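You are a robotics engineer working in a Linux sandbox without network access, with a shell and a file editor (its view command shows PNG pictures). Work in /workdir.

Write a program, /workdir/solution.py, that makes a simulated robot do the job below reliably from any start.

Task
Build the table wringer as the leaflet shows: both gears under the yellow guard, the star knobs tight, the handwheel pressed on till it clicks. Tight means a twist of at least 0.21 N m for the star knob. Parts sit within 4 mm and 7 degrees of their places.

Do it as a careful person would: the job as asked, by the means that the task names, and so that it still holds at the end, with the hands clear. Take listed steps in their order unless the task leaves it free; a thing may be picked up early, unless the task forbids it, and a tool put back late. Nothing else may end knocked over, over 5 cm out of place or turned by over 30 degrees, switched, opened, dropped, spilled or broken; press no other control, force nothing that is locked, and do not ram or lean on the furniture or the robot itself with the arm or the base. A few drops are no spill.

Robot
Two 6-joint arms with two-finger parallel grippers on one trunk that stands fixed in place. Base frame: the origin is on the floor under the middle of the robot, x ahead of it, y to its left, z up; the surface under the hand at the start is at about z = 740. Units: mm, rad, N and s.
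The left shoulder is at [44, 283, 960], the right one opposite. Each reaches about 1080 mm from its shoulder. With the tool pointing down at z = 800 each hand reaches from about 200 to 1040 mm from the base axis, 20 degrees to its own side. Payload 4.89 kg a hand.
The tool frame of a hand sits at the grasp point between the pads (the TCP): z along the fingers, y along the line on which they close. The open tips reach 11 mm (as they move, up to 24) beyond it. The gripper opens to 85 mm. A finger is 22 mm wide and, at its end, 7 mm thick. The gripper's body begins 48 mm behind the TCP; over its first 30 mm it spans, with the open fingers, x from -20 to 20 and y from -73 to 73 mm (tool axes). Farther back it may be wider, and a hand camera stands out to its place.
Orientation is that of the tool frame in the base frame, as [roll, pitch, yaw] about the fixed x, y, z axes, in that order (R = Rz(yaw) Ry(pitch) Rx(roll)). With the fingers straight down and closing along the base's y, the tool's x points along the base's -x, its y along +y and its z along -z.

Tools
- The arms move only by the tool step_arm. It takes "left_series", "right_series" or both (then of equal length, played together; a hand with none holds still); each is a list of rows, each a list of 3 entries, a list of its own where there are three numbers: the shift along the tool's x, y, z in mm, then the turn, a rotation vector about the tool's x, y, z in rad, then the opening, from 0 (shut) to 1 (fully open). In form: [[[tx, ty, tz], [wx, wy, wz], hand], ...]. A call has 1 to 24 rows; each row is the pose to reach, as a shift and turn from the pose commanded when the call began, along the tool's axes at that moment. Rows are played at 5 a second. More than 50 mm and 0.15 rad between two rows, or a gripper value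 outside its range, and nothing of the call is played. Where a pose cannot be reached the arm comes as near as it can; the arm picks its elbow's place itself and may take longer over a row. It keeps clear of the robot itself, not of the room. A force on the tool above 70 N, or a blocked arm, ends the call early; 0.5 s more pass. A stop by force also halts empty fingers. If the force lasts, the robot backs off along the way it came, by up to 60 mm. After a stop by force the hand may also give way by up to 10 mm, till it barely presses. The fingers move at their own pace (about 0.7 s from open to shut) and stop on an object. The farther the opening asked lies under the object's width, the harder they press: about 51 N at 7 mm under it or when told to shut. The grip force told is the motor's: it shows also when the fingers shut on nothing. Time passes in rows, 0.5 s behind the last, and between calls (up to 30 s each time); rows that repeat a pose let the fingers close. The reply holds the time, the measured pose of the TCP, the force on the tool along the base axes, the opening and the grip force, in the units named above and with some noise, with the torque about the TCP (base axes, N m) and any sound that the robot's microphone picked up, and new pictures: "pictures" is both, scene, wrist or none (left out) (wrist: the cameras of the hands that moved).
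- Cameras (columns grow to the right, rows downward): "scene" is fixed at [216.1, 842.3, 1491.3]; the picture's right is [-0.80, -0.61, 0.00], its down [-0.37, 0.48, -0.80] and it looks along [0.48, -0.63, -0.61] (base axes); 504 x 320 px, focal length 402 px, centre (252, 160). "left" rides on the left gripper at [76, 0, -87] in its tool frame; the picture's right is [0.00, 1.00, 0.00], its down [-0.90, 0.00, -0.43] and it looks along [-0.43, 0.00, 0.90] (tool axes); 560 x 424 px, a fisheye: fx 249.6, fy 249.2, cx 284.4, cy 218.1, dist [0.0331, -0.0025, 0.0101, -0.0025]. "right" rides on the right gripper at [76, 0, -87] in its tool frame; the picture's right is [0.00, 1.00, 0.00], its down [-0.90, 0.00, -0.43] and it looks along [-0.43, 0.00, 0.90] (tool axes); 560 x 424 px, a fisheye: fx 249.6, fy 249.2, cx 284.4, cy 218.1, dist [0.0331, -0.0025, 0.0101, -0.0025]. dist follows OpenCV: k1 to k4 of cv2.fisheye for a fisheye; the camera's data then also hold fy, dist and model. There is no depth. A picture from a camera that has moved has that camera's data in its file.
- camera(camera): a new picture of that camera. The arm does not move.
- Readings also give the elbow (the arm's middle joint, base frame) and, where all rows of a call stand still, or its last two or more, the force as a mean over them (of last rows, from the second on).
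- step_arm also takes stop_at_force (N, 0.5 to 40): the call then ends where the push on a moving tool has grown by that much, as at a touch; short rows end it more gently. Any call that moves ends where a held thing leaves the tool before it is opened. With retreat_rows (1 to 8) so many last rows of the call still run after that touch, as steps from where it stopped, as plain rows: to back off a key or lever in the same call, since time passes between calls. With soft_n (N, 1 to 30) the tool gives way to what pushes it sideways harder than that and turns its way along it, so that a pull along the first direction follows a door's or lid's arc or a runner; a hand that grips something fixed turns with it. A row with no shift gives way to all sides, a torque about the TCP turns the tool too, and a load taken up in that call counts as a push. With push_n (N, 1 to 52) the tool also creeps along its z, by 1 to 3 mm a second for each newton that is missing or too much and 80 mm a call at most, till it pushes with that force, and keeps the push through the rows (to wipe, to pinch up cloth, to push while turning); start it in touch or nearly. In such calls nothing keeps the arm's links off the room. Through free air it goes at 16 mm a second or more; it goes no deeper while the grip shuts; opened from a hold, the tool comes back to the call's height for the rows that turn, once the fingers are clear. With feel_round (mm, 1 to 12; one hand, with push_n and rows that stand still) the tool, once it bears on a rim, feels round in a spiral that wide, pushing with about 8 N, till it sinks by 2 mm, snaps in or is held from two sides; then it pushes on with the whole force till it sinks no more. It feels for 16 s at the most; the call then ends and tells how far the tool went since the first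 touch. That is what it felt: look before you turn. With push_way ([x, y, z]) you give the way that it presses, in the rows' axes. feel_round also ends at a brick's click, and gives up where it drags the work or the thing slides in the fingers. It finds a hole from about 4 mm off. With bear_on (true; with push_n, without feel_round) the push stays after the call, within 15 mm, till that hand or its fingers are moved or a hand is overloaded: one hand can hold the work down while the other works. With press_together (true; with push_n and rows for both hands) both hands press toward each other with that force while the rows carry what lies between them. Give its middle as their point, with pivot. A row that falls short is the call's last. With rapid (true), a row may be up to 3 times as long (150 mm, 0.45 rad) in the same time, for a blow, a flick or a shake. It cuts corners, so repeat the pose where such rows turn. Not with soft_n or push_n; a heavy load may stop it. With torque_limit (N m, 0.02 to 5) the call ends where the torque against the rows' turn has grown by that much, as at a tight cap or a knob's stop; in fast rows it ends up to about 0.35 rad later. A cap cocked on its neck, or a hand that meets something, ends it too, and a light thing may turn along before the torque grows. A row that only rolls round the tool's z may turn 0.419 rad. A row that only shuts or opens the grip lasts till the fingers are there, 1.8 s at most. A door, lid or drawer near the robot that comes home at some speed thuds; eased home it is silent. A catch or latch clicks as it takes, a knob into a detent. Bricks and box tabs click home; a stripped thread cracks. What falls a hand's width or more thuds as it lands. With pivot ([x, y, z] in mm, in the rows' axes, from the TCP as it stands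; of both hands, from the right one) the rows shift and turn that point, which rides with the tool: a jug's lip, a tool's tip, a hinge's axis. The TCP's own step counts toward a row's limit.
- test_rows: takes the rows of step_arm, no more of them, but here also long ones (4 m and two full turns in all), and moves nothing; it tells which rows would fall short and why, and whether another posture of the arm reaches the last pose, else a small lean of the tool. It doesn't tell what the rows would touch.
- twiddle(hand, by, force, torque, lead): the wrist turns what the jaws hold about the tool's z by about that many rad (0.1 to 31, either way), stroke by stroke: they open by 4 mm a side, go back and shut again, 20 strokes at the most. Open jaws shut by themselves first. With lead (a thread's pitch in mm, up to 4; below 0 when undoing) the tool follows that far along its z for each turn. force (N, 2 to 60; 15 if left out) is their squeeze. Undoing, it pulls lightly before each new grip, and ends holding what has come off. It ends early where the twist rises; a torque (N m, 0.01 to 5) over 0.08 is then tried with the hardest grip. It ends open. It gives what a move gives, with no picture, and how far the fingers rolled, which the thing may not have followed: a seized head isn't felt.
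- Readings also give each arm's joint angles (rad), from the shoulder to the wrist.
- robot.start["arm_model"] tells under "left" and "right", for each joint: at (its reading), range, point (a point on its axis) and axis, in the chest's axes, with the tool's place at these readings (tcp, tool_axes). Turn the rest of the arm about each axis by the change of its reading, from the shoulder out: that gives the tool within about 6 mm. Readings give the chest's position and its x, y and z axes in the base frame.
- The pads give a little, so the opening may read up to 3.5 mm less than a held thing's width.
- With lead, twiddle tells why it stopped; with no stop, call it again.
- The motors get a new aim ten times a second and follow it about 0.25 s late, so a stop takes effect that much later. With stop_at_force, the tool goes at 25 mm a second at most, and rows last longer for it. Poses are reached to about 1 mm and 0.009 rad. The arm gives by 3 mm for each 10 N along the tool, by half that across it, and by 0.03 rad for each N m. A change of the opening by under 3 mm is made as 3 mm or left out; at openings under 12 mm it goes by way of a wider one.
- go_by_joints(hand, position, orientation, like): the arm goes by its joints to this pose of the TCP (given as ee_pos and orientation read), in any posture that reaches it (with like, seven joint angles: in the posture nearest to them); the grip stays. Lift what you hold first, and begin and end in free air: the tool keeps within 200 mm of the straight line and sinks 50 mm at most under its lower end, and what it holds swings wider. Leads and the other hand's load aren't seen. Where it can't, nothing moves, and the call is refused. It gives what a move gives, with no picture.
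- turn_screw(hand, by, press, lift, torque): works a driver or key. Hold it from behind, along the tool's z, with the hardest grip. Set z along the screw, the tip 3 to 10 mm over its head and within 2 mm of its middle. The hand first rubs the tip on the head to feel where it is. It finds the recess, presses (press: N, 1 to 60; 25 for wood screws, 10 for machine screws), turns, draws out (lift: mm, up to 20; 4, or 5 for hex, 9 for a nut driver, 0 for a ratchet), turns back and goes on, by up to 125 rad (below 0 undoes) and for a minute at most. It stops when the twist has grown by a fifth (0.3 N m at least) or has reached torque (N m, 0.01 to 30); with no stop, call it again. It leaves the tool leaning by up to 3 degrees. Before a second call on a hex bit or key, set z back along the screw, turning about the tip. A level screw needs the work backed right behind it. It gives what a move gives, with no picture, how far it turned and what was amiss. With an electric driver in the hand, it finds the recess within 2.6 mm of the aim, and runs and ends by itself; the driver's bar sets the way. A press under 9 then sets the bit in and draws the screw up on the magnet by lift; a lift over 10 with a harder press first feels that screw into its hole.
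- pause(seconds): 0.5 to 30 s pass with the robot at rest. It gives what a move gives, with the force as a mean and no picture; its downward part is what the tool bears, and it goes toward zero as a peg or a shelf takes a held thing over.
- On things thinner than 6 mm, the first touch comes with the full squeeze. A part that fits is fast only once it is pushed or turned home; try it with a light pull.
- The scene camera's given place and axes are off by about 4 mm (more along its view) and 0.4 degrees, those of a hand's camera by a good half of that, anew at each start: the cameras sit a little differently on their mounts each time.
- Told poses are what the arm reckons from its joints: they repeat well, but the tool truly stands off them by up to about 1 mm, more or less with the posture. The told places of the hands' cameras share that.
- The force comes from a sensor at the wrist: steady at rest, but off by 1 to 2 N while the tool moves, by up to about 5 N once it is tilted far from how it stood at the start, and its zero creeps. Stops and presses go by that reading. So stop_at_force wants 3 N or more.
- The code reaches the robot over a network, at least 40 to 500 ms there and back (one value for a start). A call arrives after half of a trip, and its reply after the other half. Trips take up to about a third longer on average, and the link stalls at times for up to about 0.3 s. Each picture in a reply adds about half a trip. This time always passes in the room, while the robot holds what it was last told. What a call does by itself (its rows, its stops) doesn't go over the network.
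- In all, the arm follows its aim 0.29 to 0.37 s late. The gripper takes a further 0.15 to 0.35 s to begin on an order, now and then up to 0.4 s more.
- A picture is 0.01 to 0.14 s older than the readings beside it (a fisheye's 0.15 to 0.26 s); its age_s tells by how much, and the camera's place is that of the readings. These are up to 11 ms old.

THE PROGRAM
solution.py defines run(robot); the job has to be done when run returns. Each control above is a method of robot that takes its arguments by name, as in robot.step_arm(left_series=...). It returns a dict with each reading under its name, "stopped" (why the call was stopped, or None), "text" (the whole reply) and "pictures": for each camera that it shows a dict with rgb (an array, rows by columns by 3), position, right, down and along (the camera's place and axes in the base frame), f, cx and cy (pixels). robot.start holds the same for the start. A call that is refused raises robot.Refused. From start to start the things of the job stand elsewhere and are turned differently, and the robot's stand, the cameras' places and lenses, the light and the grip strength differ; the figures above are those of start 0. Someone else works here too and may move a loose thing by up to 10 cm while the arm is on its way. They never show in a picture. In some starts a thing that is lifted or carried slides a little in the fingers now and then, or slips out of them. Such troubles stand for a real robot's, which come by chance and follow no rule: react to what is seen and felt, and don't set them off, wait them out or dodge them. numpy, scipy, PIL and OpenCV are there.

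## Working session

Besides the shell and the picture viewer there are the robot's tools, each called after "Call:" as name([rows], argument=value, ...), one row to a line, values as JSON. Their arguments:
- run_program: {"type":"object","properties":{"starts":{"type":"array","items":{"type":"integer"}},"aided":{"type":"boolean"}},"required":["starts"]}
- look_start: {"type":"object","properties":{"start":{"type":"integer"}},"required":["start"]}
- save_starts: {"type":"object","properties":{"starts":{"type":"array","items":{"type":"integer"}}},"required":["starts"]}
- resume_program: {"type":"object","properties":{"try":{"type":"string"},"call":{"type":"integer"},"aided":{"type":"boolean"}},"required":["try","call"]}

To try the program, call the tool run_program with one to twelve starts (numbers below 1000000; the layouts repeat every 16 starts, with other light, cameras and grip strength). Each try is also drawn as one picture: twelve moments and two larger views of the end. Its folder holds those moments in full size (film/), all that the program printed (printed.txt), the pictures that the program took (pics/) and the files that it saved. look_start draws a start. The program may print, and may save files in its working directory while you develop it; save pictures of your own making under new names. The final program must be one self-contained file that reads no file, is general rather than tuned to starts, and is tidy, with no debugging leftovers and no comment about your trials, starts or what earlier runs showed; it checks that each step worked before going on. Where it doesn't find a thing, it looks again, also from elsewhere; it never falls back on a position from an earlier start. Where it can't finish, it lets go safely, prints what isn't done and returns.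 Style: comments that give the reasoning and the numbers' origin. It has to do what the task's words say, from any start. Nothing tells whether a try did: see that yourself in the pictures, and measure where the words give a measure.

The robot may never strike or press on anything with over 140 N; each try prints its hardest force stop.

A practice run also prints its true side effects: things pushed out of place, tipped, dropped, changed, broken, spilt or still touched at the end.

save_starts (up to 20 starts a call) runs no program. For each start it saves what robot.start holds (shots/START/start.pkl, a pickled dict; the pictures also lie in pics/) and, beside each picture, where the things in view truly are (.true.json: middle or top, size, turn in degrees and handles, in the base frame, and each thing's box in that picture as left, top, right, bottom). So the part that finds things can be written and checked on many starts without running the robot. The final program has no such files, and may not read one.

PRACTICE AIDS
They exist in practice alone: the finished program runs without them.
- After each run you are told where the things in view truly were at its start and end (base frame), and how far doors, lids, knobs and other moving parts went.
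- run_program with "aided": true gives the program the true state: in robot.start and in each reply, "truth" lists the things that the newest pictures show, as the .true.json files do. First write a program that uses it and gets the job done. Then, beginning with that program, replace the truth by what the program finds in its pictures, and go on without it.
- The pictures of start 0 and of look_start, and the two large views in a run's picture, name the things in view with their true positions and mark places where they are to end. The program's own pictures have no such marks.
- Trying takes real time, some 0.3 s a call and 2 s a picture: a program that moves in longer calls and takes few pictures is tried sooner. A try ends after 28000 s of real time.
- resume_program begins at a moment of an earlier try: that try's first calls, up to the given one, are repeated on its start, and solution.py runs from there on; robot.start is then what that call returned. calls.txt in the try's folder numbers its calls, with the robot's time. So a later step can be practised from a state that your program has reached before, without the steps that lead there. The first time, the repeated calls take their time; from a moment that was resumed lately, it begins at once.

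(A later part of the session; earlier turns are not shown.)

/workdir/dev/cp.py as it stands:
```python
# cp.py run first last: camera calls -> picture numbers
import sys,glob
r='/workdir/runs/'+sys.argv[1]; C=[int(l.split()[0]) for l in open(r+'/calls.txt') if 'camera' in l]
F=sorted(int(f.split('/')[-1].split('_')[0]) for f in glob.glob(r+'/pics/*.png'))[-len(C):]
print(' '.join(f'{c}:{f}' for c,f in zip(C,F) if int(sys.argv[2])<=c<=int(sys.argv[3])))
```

Call:
run_program(starts=[152,153,154,155,156,157,158,159,160,161,162,163])

```text
start 152: the program ran to its end; ended at 1077 s after 510 calls; force stops 0; side effects: none; picture: runs/072_start152/film.png
truly, at the start (base frame, mm): wringer frame middle [960.0, -125.0, 827.0], turned -85.0 degrees; drip pan middle [968.0, 266.0, 748.0], turned 7.0 degrees; bronze bearing block middle [747.0, 459.0, 750.0], turned -167.0 degrees; black pressure block middle [743.0, -379.0, 754.0], turned 82.0 degrees; red spring middle [887.0, 485.0, 750.0], turned 50.0 degrees; bronze bearing block middle [806.0, 223.0, 750.0], turned 28.0 degrees; black pressure block middle [771.0, -551.0, 754.0], turned 99.0 degrees; red spring middle [707.0, 192.0, 750.0], turned 12.0 degrees; cream roller middle [787.0, 4.0, 766.0], turned 2.0 degrees; blue roller middle [722.0, 15.0, 766.0], turned 2.0 degrees; feed board middle [911.0, -351.0, 756.0], turned 3.0 degrees; feed board middle [916.0, -441.0, 756.0], turned 3.0 degrees; yellow gear guard middle [811.0, 286.0, 784.0], turned -106.0 degrees; top bar middle [894.0, 372.0, 746.0], turned -3.0 degrees; star knob middle [882.0, 180.0, 749.0], turned -120.0 degrees; star knob middle [698.0, 284.0, 749.0], turned 59.0 degrees
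truly, at the end (base frame, mm): wringer frame middle [905.0, 41.0, 827.0], turned -88.0 degrees; drip pan middle [906.0, 26.0, 762.0], turned -87.0 degrees; bronze bearing block middle [900.0, 141.0, 786.0], turned 92.0 degrees; black pressure block middle [900.0, 140.0, 863.0], turned 92.0 degrees; red spring middle [899.0, 140.0, 879.0], turned 37.0 degrees; black pressure block middle [910.0, -89.0, 863.0], turned 92.0 degrees; red spring middle [908.0, -89.0, 878.0], turned -27.0 degrees; cream roller middle [906.0, 24.0, 804.0], turned 2.0 degrees; blue roller middle [904.0, 38.0, 840.0], turned 2.0 degrees; feed board middle [842.0, 23.0, 818.0], turned 92.0 degrees; feed board middle [968.0, 28.0, 818.0], turned 92.0 degrees; yellow gear guard middle [900.0, 167.0, 822.0], turned -88.0 degrees; top bar middle [905.0, 26.0, 896.0], turned -88.0 degrees; star knob middle [922.0, 141.0, 911.0], turned -109.0 degrees; star knob middle [889.0, -90.0, 911.0], turned 78.0 degrees; red handwheel middle [913.0, -135.0, 804.0], turned 2.0 degrees
Done: finding the parts
Done: placing the frame
Done: bronze block
Done: bronze block
Done: drip pan
Done: cream roller
Done: blue roller
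Done: black block
Done: black block
Done: spring
Done: spring
Done: guard
Done: top bar
Done: star knob
Done: star knob
Done: far feed board
Done: near feed board
Done: handwheel
Done: pressing the handwheel on

start 153: the program ran to its end; ended at 1040 s after 515 calls; force stops 0; side effects: none; picture: runs/072_start153/film.png
truly, at the start (base frame, mm): wringer frame middle [855.0, -108.0, 827.0], turned -94.0 degrees; drip pan middle [896.0, 275.0, 748.0], turned 174.0 degrees; bronze bearing block middle [891.0, 489.0, 750.0], turned 100.0 degrees; black pressure block middle [694.0, -294.0, 754.0], turned 77.0 degrees; red spring middle [768.0, 292.0, 750.0], turned -49.0 degrees; bronze bearing block middle [867.0, 100.0, 750.0], turned 18.0 degrees; black pressure block middle [801.0, -625.0, 754.0], turned -155.0 degrees; red spring middle [702.0, 374.0, 750.0], turned -154.0 degrees; cream roller middle [708.0, -64.0, 766.0], turned -6.0 degrees; blue roller middle [645.0, -44.0, 766.0], turned -6.0 degrees; feed board middle [971.0, -397.0, 756.0], turned 10.0 degrees; feed board middle [986.0, -486.0, 756.0], turned 10.0 degrees; yellow gear guard middle [776.0, 159.0, 784.0], turned -91.0 degrees; top bar middle [860.0, 377.0, 746.0], turned 0.0 degrees; star knob middle [755.0, 219.0, 749.0], turned 46.0 degrees; star knob middle [680.0, 147.0, 749.0], turned -154.0 degrees
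truly, at the end (base frame, mm): wringer frame middle [841.0, -35.0, 827.0], turned -92.0 degrees; drip pan middle [840.0, -49.0, 762.0], turned -92.0 degrees; black pressure block middle [845.0, 65.0, 863.0], turned 88.0 degrees; red spring middle [837.0, -164.0, 878.0], turned -111.0 degrees; black pressure block middle [836.0, -165.0, 863.0], turned -92.0 degrees; cream roller middle [840.0, -51.0, 804.0], turned -2.0 degrees; blue roller middle [841.0, -39.0, 840.0], turned -2.0 degrees; feed board middle [903.0, -52.0, 818.0], turned 88.0 degrees; feed board middle [777.0, -47.0, 818.0], turned 88.0 degrees; yellow gear guard middle [845.0, 92.0, 822.0], turned -92.0 degrees; top bar middle [840.0, -49.0, 896.0], turned -92.0 degrees; star knob middle [814.0, -164.0, 911.0], turned 50.0 degrees; star knob middle [866.0, 64.0, 911.0], turned -123.0 degrees; red handwheel middle [834.0, -211.0, 804.0], turned -2.0 degrees; wheel stand middle [771.0, -359.0, 752.0], turned -82.0 degrees
Done: finding the parts
Done: placing the frame
Done: bronze block
Done: bronze block
Done: drip pan
Done: cream roller
Done: blue roller
Done: black block
Done: black block
Done: spring
Done: spring
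Done: guard
Done: top bar
Done: star knob
Done: star knob
Done: far feed board
Trouble: the feed board slipped out of the hand
Done: near feed board
Done: handwheel
Done: pressing the handwheel on

start 154: the program ran to its end; ended at 1274 s after 555 calls; force stops 0; side effects: none; picture: runs/072_start154/film.png
truly, at the start (base frame, mm): wringer frame middle [879.0, -77.0, 827.0], turned -78.0 degrees; drip pan middle [825.0, 356.0, 748.0], turned 2.0 degrees; bronze bearing block middle [853.0, 211.0, 750.0], turned -15.0 degrees; black pressure block middle [740.0, -488.0, 754.0], turned -152.0 degrees; red spring middle [644.0, 401.0, 750.0], turned -52.0 degrees; bronze bearing block middle [753.0, 509.0, 750.0], turned -18.0 degrees; black pressure block middle [660.0, -362.0, 754.0], turned 77.0 degrees; red spring middle [737.0, 239.0, 750.0], turned -10.0 degrees; cream roller middle [706.0, -14.0, 766.0], turned 6.0 degrees; blue roller middle [641.0, -7.0, 766.0], turned 6.0 degrees; feed board middle [880.0, -318.0, 756.0], turned 18.0 degrees; feed board middle [907.0, -404.0, 756.0], turned 18.0 degrees; yellow gear guard middle [939.0, 195.0, 784.0], turned -155.0 degrees; top bar middle [930.0, 504.0, 746.0], turned -156.0 degrees; star knob middle [712.0, 447.0, 749.0], turned 143.0 degrees; star knob middle [647.0, 292.0, 749.0], turned -94.0 degrees
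truly, at the end (base frame, mm): wringer frame middle [828.0, 16.0, 827.0], turned -90.0 degrees; drip pan middle [827.0, 2.0, 762.0], turned 90.0 degrees; bronze bearing block middle [827.0, -113.0, 786.0], turned 90.0 degrees; black pressure block middle [828.0, 117.0, 863.0], turned -90.0 degrees; red spring middle [826.0, -115.0, 878.0], turned -69.0 degrees; black pressure block middle [827.0, -114.0, 863.0], turned 90.0 degrees; cream roller middle [828.0, 0.0, 804.0], turned 0.0 degrees; blue roller middle [827.0, 13.0, 840.0], turned 0.0 degrees; feed board middle [890.0, 1.0, 818.0], turned 90.0 degrees; feed board middle [764.0, 1.0, 818.0], turned 90.0 degrees; yellow gear guard middle [828.0, 143.0, 822.0], turned -90.0 degrees; top bar middle [828.0, 2.0, 896.0], turned 90.0 degrees; star knob middle [806.0, -114.0, 911.0], turned -109.0 degrees; star knob middle [850.0, 116.0, 911.0], turned -67.0 degrees; red handwheel middle [828.0, -160.0, 804.0], turned 180.0 degrees; wheel stand middle [701.0, -285.0, 752.0], turned -87.0 degrees
Done: finding the parts
Done: placing the frame
Done: bronze block
Done: bronze block
Done: drip pan
Done: cream roller
Done: blue roller
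Done: black block
Done: black block
Done: spring
Done: spring
Done: guard
Done: top bar
Trouble: the star knob slipped out of the hand
Done: star knob
Done: star knob
Done: far feed board
Done: near feed board
Trouble: the handwheel slipped out of the hand
Done: handwheel
Done: pressing the handwheel on

start 155: the program ran to its end; ended at 1104 s after 514 calls; force stops 0; side effects: none; picture: runs/072_start155/film.png
truly, at the start (base frame, mm): wringer frame middle [907.0, 82.0, 827.0], turned -104.0 degrees; drip pan middle [714.0, 391.0, 748.0], turned -14.0 degrees; bronze bearing block middle [942.0, 339.0, 750.0], turned 108.0 degrees; black pressure block middle [615.0, -291.0, 754.0], turned -131.0 degrees; red spring middle [970.0, 275.0, 750.0], turned -127.0 degrees; bronze bearing block middle [652.0, 627.0, 750.0], turned 95.0 degrees; black pressure block middle [708.0, -435.0, 754.0], turned -69.0 degrees; red spring middle [804.0, 656.0, 750.0], turned 48.0 degrees; cream roller middle [746.0, 97.0, 766.0], turned -1.0 degrees; blue roller middle [682.0, 112.0, 766.0], turned -1.0 degrees; feed board middle [934.0, -234.0, 756.0], turned 23.0 degrees; feed board middle [969.0, -317.0, 756.0], turned 23.0 degrees; yellow gear guard middle [986.0, 476.0, 784.0], turned -106.0 degrees; top bar middle [812.0, 514.0, 746.0], turned -7.0 degrees; star knob middle [621.0, 532.0, 749.0], turned -137.0 degrees; star knob middle [681.0, 303.0, 749.0], turned 121.0 degrees
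truly, at the end (base frame, mm): wringer frame middle [876.0, 89.0, 827.0], turned -94.0 degrees; drip pan middle [876.0, 75.0, 762.0], turned 86.0 degrees; bronze bearing block middle [883.0, 190.0, 786.0], turned 85.0 degrees; black pressure block middle [884.0, 190.0, 863.0], turned -94.0 degrees; red spring middle [866.0, -40.0, 879.0], turned -153.0 degrees; black pressure block middle [867.0, -40.0, 863.0], turned -94.0 degrees; cream roller middle [874.0, 73.0, 804.0], turned -4.0 degrees; blue roller middle [877.0, 87.0, 840.0], turned -4.0 degrees; feed board middle [812.0, 78.0, 818.0], turned 86.0 degrees; feed board middle [938.0, 71.0, 818.0], turned 86.0 degrees; yellow gear guard middle [884.0, 215.0, 822.0], turned -94.0 degrees; top bar middle [874.0, 75.0, 896.0], turned -94.0 degrees; star knob middle [846.0, -39.0, 911.0], turned -156.0 degrees; star knob middle [905.0, 188.0, 911.0], turned 137.0 degrees; red handwheel middle [864.0, -86.0, 804.0], turned -4.0 degrees
Done: finding the parts
Done: placing the frame
Done: bronze block
Done: bronze block
Done: drip pan
Done: cream roller
Done: blue roller
Done: black block
Done: black block
Done: spring
Done: spring
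Done: guard
Done: top bar
Done: star knob
Done: star knob
Trouble: the feed board slipped out of the hand
Done: far feed board
Done: near feed board
Done: handwheel
Done: pressing the handwheel on

start 156: the program ran to its end; ended at 928 s after 471 calls; force stops 0; side effects: none; picture: runs/072_start156/film.png
truly, at the start (base frame, mm): wringer frame middle [889.0, -110.0, 827.0], turned -83.0 degrees; drip pan middle [917.0, 264.0, 748.0], turned 3.0 degrees; bronze bearing block middle [823.0, 107.0, 750.0], turned 35.0 degrees; black pressure block middle [676.0, -475.0, 754.0], turned 50.0 degrees; red spring middle [769.0, 199.0, 750.0], turned -76.0 degrees; bronze bearing block middle [835.0, 344.0, 750.0], turned 152.0 degrees; black pressure block middle [667.0, -207.0, 754.0], turned 62.0 degrees; red spring middle [762.0, 245.0, 750.0], turned 62.0 degrees; cream roller middle [735.0, 21.0, 766.0], turned 3.0 degrees; blue roller middle [670.0, 31.0, 766.0], turned 3.0 degrees; feed board middle [904.0, -363.0, 756.0], turned 24.0 degrees; feed board middle [941.0, -446.0, 756.0], turned 24.0 degrees; yellow gear guard middle [1079.0, 155.0, 784.0], turned -42.0 degrees; top bar middle [829.0, 472.0, 746.0], turned -161.0 degrees; star knob middle [650.0, 234.0, 749.0], turned 179.0 degrees; star knob middle [653.0, 349.0, 749.0], turned -50.0 degrees
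truly, at the end (base frame, mm): wringer frame middle [855.0, 17.0, 827.0], turned -84.0 degrees; drip pan middle [857.0, 2.0, 762.0], turned -84.0 degrees; black pressure block middle [867.0, -113.0, 863.0], turned 96.0 degrees; red spring middle [843.0, 116.0, 878.0], turned -58.0 degrees; bronze bearing block middle [844.0, 117.0, 786.0], turned 96.0 degrees; black pressure block middle [844.0, 116.0, 863.0], turned 96.0 degrees; red spring middle [867.0, -114.0, 878.0], turned 22.0 degrees; cream roller middle [857.0, 1.0, 804.0], turned 6.0 degrees; blue roller middle [854.0, 13.0, 840.0], turned 6.0 degrees; feed board middle [918.0, 9.0, 818.0], turned 96.0 degrees; feed board middle [793.0, -4.0, 818.0], turned 96.0 degrees; yellow gear guard middle [843.0, 143.0, 822.0], turned -84.0 degrees; top bar middle [856.0, 3.0, 896.0], turned 96.0 degrees; star knob middle [866.0, 119.0, 911.0], turned -175.0 degrees; star knob middle [846.0, -114.0, 911.0], turned -59.0 degrees; red handwheel middle [873.0, -158.0, 804.0], turned 6.0 degrees
Done: finding the parts
Done: placing the frame
Done: bronze block
Done: bronze block
Done: drip pan
Done: cream roller
Done: blue roller
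Done: black block
Done: black block
Done: spring
Done: spring
Done: guard
Done: top bar
Done: star knob
Done: star knob
Done: far feed board
Done: near feed board
Done: handwheel
Done: pressing the handwheel on

start 157: the program ran to its end; ended at 2211 s after 883 calls; force stops 2, the hardest at 92 N; side effects: none; picture: runs/072_start157/film.png
truly, at the start (base frame, mm): wringer frame middle [851.0, -24.0, 827.0], turned -87.0 degrees; drip pan middle [938.0, 333.0, 748.0], turned -14.0 degrees; bronze bearing block middle [829.0, 245.0, 750.0], turned 141.0 degrees; black pressure block middle [784.0, -543.0, 754.0], turned -157.0 degrees; red spring middle [687.0, 231.0, 750.0], turned -79.0 degrees; bronze bearing block middle [1015.0, -16.0, 750.0], turned -122.0 degrees; black pressure block middle [723.0, -444.0, 754.0], turned 1.0 degrees; red spring middle [619.0, 224.0, 750.0], turned -4.0 degrees; cream roller middle [695.0, -7.0, 766.0], turned -1.0 degrees; blue roller middle [632.0, 7.0, 766.0], turned -1.0 degrees; feed board middle [937.0, -295.0, 756.0], turned 3.0 degrees; feed board middle [941.0, -385.0, 756.0], turned 3.0 degrees; yellow gear guard middle [972.0, 160.0, 784.0], turned -6.0 degrees; top bar middle [828.0, 489.0, 746.0], turned -161.0 degrees; star knob middle [769.0, 209.0, 749.0], turned 135.0 degrees; star knob middle [641.0, 531.0, 749.0], turned 71.0 degrees
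truly, at the end (base frame, mm): wringer frame middle [797.0, -16.0, 832.0], turned -103.0 degrees; drip pan middle [788.0, -29.0, 767.0], turned -103.0 degrees; black pressure block middle [822.0, 81.0, 868.0], turned -103.0 degrees; bronze bearing block middle [764.0, -141.0, 791.0], turned -103.0 degrees; black pressure block middle [770.0, -143.0, 868.0], turned 77.0 degrees; cream roller middle [792.0, -32.0, 809.0], turned -13.0 degrees; blue roller middle [797.0, -20.0, 845.0], turned -14.0 degrees; feed board middle [854.0, -44.0, 819.0], turned 77.0 degrees; feed board middle [732.0, -16.0, 827.0], turned 77.0 degrees; yellow gear guard middle [828.0, 119.0, 829.0], turned -102.0 degrees; top bar middle [798.0, -31.0, 901.0], turned 77.0 degrees; star knob middle [752.0, -139.0, 918.0], turned 173.0 degrees; star knob middle [846.0, 75.0, 915.0], turned 57.0 degrees; red handwheel middle [907.0, -209.0, 784.0], turned 180.0 degrees; wheel stand middle [697.0, -267.0, 752.0], turned -91.0 degrees
Done: finding the parts
Done: placing the frame
Done: bronze block
Done: bronze block
Done: drip pan
Done: cream roller
Done: blue roller
Done: black block
Done: black block
Done: spring
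Done: spring
Done: guard
Done: top bar
Done: star knob
Done: star knob
Done: far feed board
Done: near feed board
Trouble: the handwheel does not sit on its seat
Trouble: the handwheel has turned in the fingers
Trouble: the fingers met something at the handwheel
Trouble: the fingers met something at the handwheel
Trouble: the fingers met something at the handwheel
Trouble: the frame is not where it was
Trouble: the right arm was stopped on its way: stopped in row 9 (right hand): the force on the tool passed its limit at 92 N (the readings are from after the stop); the commanded pose is now the measured one
Trouble: no frame was found
Trouble: no frame was found
Trouble: no frame was found
Trouble: no frame was found
Trouble: no frame was found
Trouble: no frame was found
Trouble: no frame was found
Not done: handwheel, pressing the handwheel on

start 158: the program ran to its end; ended at 1362 s after 604 calls; force stops 0; side effects: none; picture: runs/072_start158/film.png
truly, at the start (base frame, mm): wringer frame middle [868.0, -65.0, 827.0], turned 98.0 degrees; drip pan middle [841.0, 529.0, 748.0], turned -11.0 degrees; bronze bearing block middle [901.0, 293.0, 750.0], turned 32.0 degrees; black pressure block middle [669.0, -490.0, 754.0], turned -62.0 degrees; red spring middle [662.0, 228.0, 750.0], turned 61.0 degrees; bronze bearing block middle [804.0, 166.0, 750.0], turned 148.0 degrees; black pressure block middle [654.0, -382.0, 754.0], turned -110.0 degrees; red spring middle [625.0, 351.0, 750.0], turned 174.0 degrees; cream roller middle [716.0, 0.0, 766.0], turned -4.0 degrees; blue roller middle [653.0, 17.0, 766.0], turned -4.0 degrees; feed board middle [896.0, -308.0, 756.0], turned 21.0 degrees; feed board middle [928.0, -392.0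, 756.0], turned 21.0 degrees; yellow gear guard middle [887.0, 214.0, 784.0], turned 41.0 degrees; top bar middle [838.0, 420.0, 746.0], turned -1.0 degrees; star knob middle [817.0, 251.0, 749.0], turned 174.0 degrees; star knob middle [707.0, 231.0, 749.0], turned -94.0 degrees
truly, at the end (base frame, mm): wringer frame middle [841.0, -22.0, 827.0], turned 95.0 degrees; drip pan middle [840.0, -8.0, 762.0], turned 94.0 degrees; black pressure block middle [849.0, -122.0, 863.0], turned -85.0 degrees; red spring middle [848.0, -122.0, 878.0], turned 20.0 degrees; bronze bearing block middle [832.0, 107.0, 786.0], turned -85.0 degrees; black pressure block middle [830.0, 108.0, 863.0], turned 95.0 degrees; red spring middle [830.0, 109.0, 879.0], turned 165.0 degrees; cream roller middle [840.0, -6.0, 804.0], turned -176.0 degrees; blue roller middle [841.0, -19.0, 840.0], turned 4.0 degrees; feed board middle [902.0, -2.0, 818.0], turned 95.0 degrees; feed board middle [778.0, -13.0, 818.0], turned 95.0 degrees; yellow gear guard middle [854.0, -177.0, 802.0], turned 95.0 degrees; top bar middle [841.0, -6.0, 896.0], turned -85.0 degrees; star knob middle [852.0, 109.0, 911.0], turned 170.0 degrees; star knob middle [828.0, -123.0, 911.0], turned -78.0 degrees; red handwheel middle [828.0, 154.0, 804.0], turned 4.0 degrees
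Done: finding the parts
Done: placing the frame
Done: bronze block
Done: bronze block
Done: drip pan
Done: cream roller
Done: blue roller
Done: black block
Done: black block
Done: spring
Done: spring
Done: guard
Done: top bar
Done: star knob
Done: star knob
Done: far feed board
Done: near feed board
Trouble: the handwheel does not sit on its seat
Trouble: the handwheel does not sit in the hand as it should
Done: handwheel
Done: pressing the handwheel on

start 159: the program ran to its end; ended at 1028 s after 498 calls; force stops 0; side effects: none; picture: runs/072_start159/film.png
truly, at the start (base frame, mm): wringer frame middle [848.0, 12.0, 827.0], turned -91.0 degrees; drip pan middle [862.0, 337.0, 748.0], turned -4.0 degrees; bronze bearing block middle [670.0, 187.0, 750.0], turned 116.0 degrees; black pressure block middle [664.0, -191.0, 754.0], turned 68.0 degrees; red spring middle [886.0, 199.0, 750.0], turned 64.0 degrees; bronze bearing block middle [993.0, 1.0, 750.0], turned 99.0 degrees; black pressure block middle [655.0, -298.0, 754.0], turned 90.0 degrees; red spring middle [767.0, 239.0, 750.0], turned 3.0 degrees; cream roller middle [721.0, -3.0, 766.0], turned 0.0 degrees; blue roller middle [657.0, 11.0, 766.0], turned 0.0 degrees; feed board middle [908.0, -341.0, 756.0], turned -21.0 degrees; feed board middle [875.0, -425.0, 756.0], turned -21.0 degrees; yellow gear guard middle [1008.0, 185.0, 784.0], turned 160.0 degrees; top bar middle [943.0, 421.0, 746.0], turned 2.0 degrees; star knob middle [775.0, 427.0, 749.0], turned -10.0 degrees; star knob middle [670.0, 361.0, 749.0], turned 160.0 degrees
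truly, at the end (base frame, mm): wringer frame middle [847.0, 12.0, 827.0], turned -91.0 degrees; drip pan middle [846.0, -1.0, 762.0], turned 89.0 degrees; bronze bearing block middle [849.0, 113.0, 786.0], turned -91.0 degrees; black pressure block middle [849.0, 113.0, 863.0], turned 89.0 degrees; red spring middle [845.0, -118.0, 879.0], turned 107.0 degrees; black pressure block middle [845.0, -118.0, 863.0], turned 89.0 degrees; cream roller middle [846.0, -4.0, 804.0], turned -1.0 degrees; blue roller middle [847.0, 9.0, 840.0], turned -1.0 degrees; feed board middle [783.0, -1.0, 818.0], turned 89.0 degrees; feed board middle [910.0, -4.0, 818.0], turned 89.0 degrees; yellow gear guard middle [848.0, 139.0, 822.0], turned -91.0 degrees; top bar middle [847.0, -2.0, 896.0], turned -91.0 degrees; star knob middle [823.0, -117.0, 911.0], turned -5.0 degrees; star knob middle [870.0, 112.0, 911.0], turned 174.0 degrees; red handwheel middle [844.0, -164.0, 804.0], turned -1.0 degrees
Done: finding the parts
Done: placing the frame
Done: bronze block
Done: bronze block
Done: drip pan
Done: cream roller
Done: blue roller
Done: black block
Done: black block
Done: spring
Done: spring
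Done: guard
Trouble: the fingers missed the top bar
Done: top bar
Done: star knob
Done: star knob
Done: far feed board
Done: near feed board
Done: handwheel
Done: pressing the handwheel on

start 160: the program ran to its end; ended at 1158 s after 570 calls; force stops 0; side effects: none; picture: runs/072_start160/film.png
truly, at the start (base frame, mm): wringer frame middle [876.0, 39.0, 827.0], turned -100.0 degrees; drip pan middle [845.0, 375.0, 748.0], turned 0.0 degrees; bronze bearing block middle [936.0, 238.0, 750.0], turned -153.0 degrees; black pressure block middle [608.0, -162.0, 754.0], turned -177.0 degrees; red spring middle [883.0, 270.0, 750.0], turned 54.0 degrees; bronze bearing block middle [650.0, 353.0, 750.0], turned -89.0 degrees; black pressure block middle [654.0, -281.0, 754.0], turned -84.0 degrees; red spring middle [682.0, 399.0, 750.0], turned 148.0 degrees; cream roller middle [701.0, 6.0, 766.0], turned 1.0 degrees; blue roller middle [637.0, 19.0, 766.0], turned 1.0 degrees; feed board middle [885.0, -272.0, 756.0], turned 13.0 degrees; feed board middle [906.0, -360.0, 756.0], turned 13.0 degrees; yellow gear guard middle [1034.0, 342.0, 784.0], turned -46.0 degrees; top bar middle [814.0, 554.0, 746.0], turned 109.0 degrees; star knob middle [648.0, 205.0, 749.0], turned -12.0 degrees; star knob middle [814.0, 261.0, 749.0], turned 115.0 degrees
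truly, at the end (base frame, mm): wringer frame middle [832.0, 41.0, 827.0], turned -91.0 degrees; drip pan middle [832.0, 27.0, 762.0], turned 89.0 degrees; black pressure block middle [830.0, -90.0, 863.0], turned -91.0 degrees; black pressure block middle [834.0, 141.0, 863.0], turned -91.0 degrees; red spring middle [830.0, -90.0, 879.0], turned 134.0 degrees; cream roller middle [833.0, 24.0, 804.0], turned -1.0 degrees; blue roller middle [832.0, 38.0, 840.0], turned -1.0 degrees; feed board middle [895.0, 25.0, 818.0], turned 89.0 degrees; feed board middle [769.0, 26.0, 818.0], turned 89.0 degrees; yellow gear guard middle [834.0, 166.0, 822.0], turned -91.0 degrees; top bar middle [831.0, 26.0, 896.0], turned -91.0 degrees; star knob middle [855.0, 140.0, 911.0], turned 22.0 degrees; star knob middle [809.0, -89.0, 911.0], turned 146.0 degrees; red handwheel middle [830.0, -135.0, 804.0], turned -1.0 degrees
Done: finding the parts
Done: placing the frame
Trouble: the fingers missed the bronze block
Trouble: the bronze block has turned in the fingers
Done: bronze block
Done: bronze block
Done: drip pan
Done: cream roller
Done: blue roller
Done: black block
Done: black block
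Done: spring
Done: spring
Done: guard
Done: top bar
Done: star knob
Done: star knob
Done: far feed board
Done: near feed board
Done: handwheel
Done: pressing the handwheel on

start 161: the program ran to its end; ended at 1123 s after 511 calls; force stops 0; side effects: none; picture: runs/072_start161/film.png
truly, at the start (base frame, mm): wringer frame middle [947.0, 87.0, 827.0], turned -84.0 degrees; drip pan middle [911.0, 349.0, 748.0], turned -2.0 degrees; bronze bearing block middle [858.0, 614.0, 750.0], turned 127.0 degrees; black pressure block middle [738.0, -425.0, 754.0], turned -90.0 degrees; red spring middle [884.0, 274.0, 750.0], turned 158.0 degrees; bronze bearing block middle [682.0, 223.0, 750.0], turned -94.0 degrees; black pressure block middle [870.0, -148.0, 754.0], turned -165.0 degrees; red spring middle [801.0, 285.0, 750.0], turned -180.0 degrees; cream roller middle [796.0, 14.0, 766.0], turned 5.0 degrees; blue roller middle [731.0, 23.0, 766.0], turned 5.0 degrees; feed board middle [1024.0, -293.0, 756.0], turned -35.0 degrees; feed board middle [972.0, -367.0, 756.0], turned -35.0 degrees; yellow gear guard middle [782.0, 209.0, 784.0], turned 115.0 degrees; top bar middle [956.0, 475.0, 746.0], turned 6.0 degrees; star knob middle [737.0, 307.0, 749.0], turned 77.0 degrees; star knob middle [778.0, 480.0, 749.0], turned -175.0 degrees
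truly, at the end (base frame, mm): wringer frame middle [909.0, 89.0, 827.0], turned -84.0 degrees; drip pan middle [911.0, 74.0, 762.0], turned 96.0 degrees; bronze bearing block middle [899.0, 189.0, 786.0], turned 96.0 degrees; black pressure block middle [898.0, 189.0, 863.0], turned -84.0 degrees; red spring middle [921.0, -40.0, 878.0], turned -169.0 degrees; black pressure block middle [923.0, -40.0, 863.0], turned 96.0 degrees; red spring middle [896.0, 189.0, 878.0], turned -173.0 degrees; cream roller middle [912.0, 73.0, 804.0], turned 6.0 degrees; blue roller middle [909.0, 86.0, 840.0], turned 6.0 degrees; feed board middle [848.0, 68.0, 818.0], turned 96.0 degrees; feed board middle [973.0, 82.0, 818.0], turned 96.0 degrees; yellow gear guard middle [895.0, 215.0, 822.0], turned -84.0 degrees; top bar middle [910.0, 75.0, 896.0], turned -84.0 degrees; star knob middle [920.0, 191.0, 911.0], turned 86.0 degrees; star knob middle [902.0, -42.0, 911.0], turned -140.0 degrees; red handwheel middle [929.0, -85.0, 804.0], turned 6.0 degrees
Done: finding the parts
Done: placing the frame
Done: bronze block
Done: bronze block
Done: drip pan
Done: cream roller
Done: blue roller
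Done: black block
Done: black block
Done: spring
Done: spring
Done: guard
Done: top bar
Done: star knob
Done: star knob
Done: far feed board
Done: near feed board
Done: handwheel
Done: pressing the handwheel on

start 162: the program ran to its end; ended at 1232 s after 507 calls; force stops 0; side effects: none; picture: runs/072_start162/film.png
truly, at the start (base frame, mm): wringer frame middle [860.0, -75.0, 827.0], turned 85.0 degrees; drip pan middle [969.0, 273.0, 748.0], turned 159.0 degrees; bronze bearing block middle [775.0, 238.0, 750.0], turned 34.0 degrees; black pressure block middle [810.0, -477.0, 754.0], turned -162.0 degrees; red spring middle [648.0, 188.0, 750.0], turned -172.0 degrees; bronze bearing block middle [1042.0, 161.0, 750.0], turned -121.0 degrees; black pressure block middle [749.0, -344.0, 754.0], turned -146.0 degrees; red spring middle [725.0, 234.0, 750.0], turned -38.0 degrees; cream roller middle [717.0, -6.0, 766.0], turned 5.0 degrees; blue roller middle [652.0, 1.0, 766.0], turned 5.0 degrees; feed board middle [896.0, -314.0, 756.0], turned -3.0 degrees; feed board middle [892.0, -404.0, 756.0], turned -3.0 degrees; yellow gear guard middle [712.0, 309.0, 784.0], turned 24.0 degrees; top bar middle [935.0, 474.0, 746.0], turned 0.0 degrees; star knob middle [800.0, 310.0, 749.0], turned 77.0 degrees; star knob middle [655.0, 384.0, 749.0], turned -43.0 degrees
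truly, at the end (base frame, mm): wringer frame middle [846.0, 37.0, 827.0], turned 88.0 degrees; drip pan middle [846.0, 52.0, 762.0], turned 88.0 degrees; bronze bearing block middle [851.0, 167.0, 786.0], turned 88.0 degrees; black pressure block middle [843.0, -63.0, 863.0], turned -92.0 degrees; red spring middle [843.0, -63.0, 878.0], turned 155.0 degrees; black pressure block middle [851.0, 167.0, 863.0], turned 88.0 degrees; red spring middle [852.0, 167.0, 878.0], turned -84.0 degrees; cream roller middle [847.0, 53.0, 804.0], turned -2.0 degrees; blue roller middle [846.0, 40.0, 840.0], turned -2.0 degrees; feed board middle [783.0, 55.0, 818.0], turned 88.0 degrees; feed board middle [909.0, 49.0, 818.0], turned 88.0 degrees; yellow gear guard middle [842.0, -89.0, 822.0], turned 88.0 degrees; top bar middle [846.0, 52.0, 896.0], turned -92.0 degrees; star knob middle [872.0, 166.0, 911.0], turned 101.0 degrees; star knob middle [821.0, -62.0, 911.0], turned -53.0 degrees; red handwheel middle [853.0, 213.0, 804.0], turned -2.0 degrees
Done: finding the parts
Done: placing the frame
Done: bronze block
Done: bronze block
Done: drip pan
Done: cream roller
Done: blue roller
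Done: black block
Done: black block
Done: spring
Done: spring
Done: guard
Trouble: the top bar slipped out of the hand
Done: top bar
Done: star knob
Done: star knob
Done: far feed board
Done: near feed board
Done: handwheel
Done: pressing the handwheel on

start 163: the program ran to its end; ended at 1275 s after 517 calls; force stops 0; side effects: none; picture: runs/072_start163/film.png
truly, at the start (base frame, mm): wringer frame middle [923.0, 6.0, 827.0], turned -107.0 degrees; drip pan middle [1007.0, 275.0, 748.0], turned 177.0 degrees; bronze bearing block middle [654.0, 156.0, 750.0], turned 164.0 degrees; black pressure block middle [958.0, -236.0, 754.0], turned -141.0 degrees; red spring middle [709.0, 497.0, 750.0], turned 7.0 degrees; bronze bearing block middle [653.0, 348.0, 750.0], turned -42.0 degrees; black pressure block middle [635.0, -380.0, 754.0], turned 153.0 degrees; red spring middle [716.0, 262.0, 750.0], turned -119.0 degrees; cream roller middle [726.0, -39.0, 766.0], turned -1.0 degrees; blue roller middle [662.0, -24.0, 766.0], turned -1.0 degrees; feed board middle [773.0, -365.0, 756.0], turned 27.0 degrees; feed board middle [813.0, -445.0, 756.0], turned 27.0 degrees; yellow gear guard middle [860.0, 215.0, 784.0], turned -137.0 degrees; top bar middle [908.0, 398.0, 746.0], turned 2.0 degrees; star knob middle [725.0, 435.0, 749.0], turned -20.0 degrees; star knob middle [855.0, 543.0, 749.0], turned 5.0 degrees
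truly, at the end (base frame, mm): wringer frame middle [853.0, 14.0, 827.0], turned -92.0 degrees; drip pan middle [853.0, -1.0, 762.0], turned 88.0 degrees; black pressure block middle [850.0, -116.0, 863.0], turned -92.0 degrees; red spring middle [849.0, -116.0, 879.0], turned -9.0 degrees; bronze bearing block middle [856.0, 115.0, 786.0], turned -92.0 degrees; black pressure block middle [857.0, 115.0, 863.0], turned 88.0 degrees; cream roller middle [852.0, -2.0, 804.0], turned -2.0 degrees; blue roller middle [854.0, 10.0, 840.0], turned -2.0 degrees; feed board middle [789.0, 1.0, 818.0], turned 88.0 degrees; feed board middle [915.0, -3.0, 818.0], turned 88.0 degrees; yellow gear guard middle [856.0, 141.0, 822.0], turned -92.0 degrees; top bar middle [852.0, -1.0, 896.0], turned -92.0 degrees; star knob middle [828.0, -115.0, 911.0], turned -13.0 degrees; star knob middle [878.0, 114.0, 911.0], turned 10.0 degrees; red handwheel middle [847.0, -161.0, 804.0], turned -2.0 degrees; board rest middle [793.0, -405.0, 746.0], turned -63.0 degrees
Done: finding the parts
Done: placing the frame
Done: bronze block
Trouble: the bronze block slipped out of the hand
Done: bronze block
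Done: drip pan
Done: cream roller
Done: blue roller
Done: black block
Done: black block
Done: spring
Done: spring
Done: guard
Done: top bar
Done: star knob
Done: star knob
Done: far feed board
Done: near feed board
Done: handwheel
Done: pressing the handwheel on
```

```bash
cd /workdir/dev; cmp final_072.py ../solution.py; python cp.py 072_start158 240 620; echo; python cp.py 072_start157 420 720
```

```text
241:279 244:282 250:289 256:295 260:299 266:306 322:366 328:372 385:433 391:439 398:446 399:447 404:452 405:453 407:456 408:457 410:459 411:460 416:465 417:466 423:472 424:473 428:477 435:485 442:492 443:493 448:498 449:499 451:501 452:502 454:504 455:505 460:510 461:511 467:517 468:518 472:523 479:530 485:536 489:540 491:542 494:546 496:548 499:551 501:553 504:556 506:558 509:561 511:564 513:566 515:568 517:570 520:573 522:575 524:577 526:579 529:582 531:584 533:586 535:589 541:595 548:602 550:604 553:607 555:609 558:612 560:614 562:616 564:619 573:628 574:629 582:637 589:644

422:472 423:473 425:475 426:476 428:478 429:479 434:484 435:485 441:491 442:492 446:496 452:503 458:509 460:511 462:513 465:516 467:518 470:521 472:523 474:525 476:527 479:531 482:534 488:540 497:550 499:552 502:555 504:557 506:559 508:561 511:564 514:568 520:574 522:576 525:579 527:581 529:583 533:587 537:591 539:594 545:600 547:602 550:605 552:607 554:609 558:613 562:617 564:620 570:626 572:628 575:631 577:633 579:635 583:639 587:643 589:646 596:653 597:654 607:664 614:672 616:674 619:677 621:679 623:681 625:683 628:686 630:688 643:702 645:704 648:707 650:709 652:711 654:713 656:715 659:719 661:721 663:723 665:725 668:728 670:730 672:732 674:734 677:737 679:739 682:742 684:744 686:746 688:748 690:750 693:754 695:756 697:758 699:760 702:763 704:765 706:767 708:769 711:772 713:774 716:777 718:779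 720:781
```

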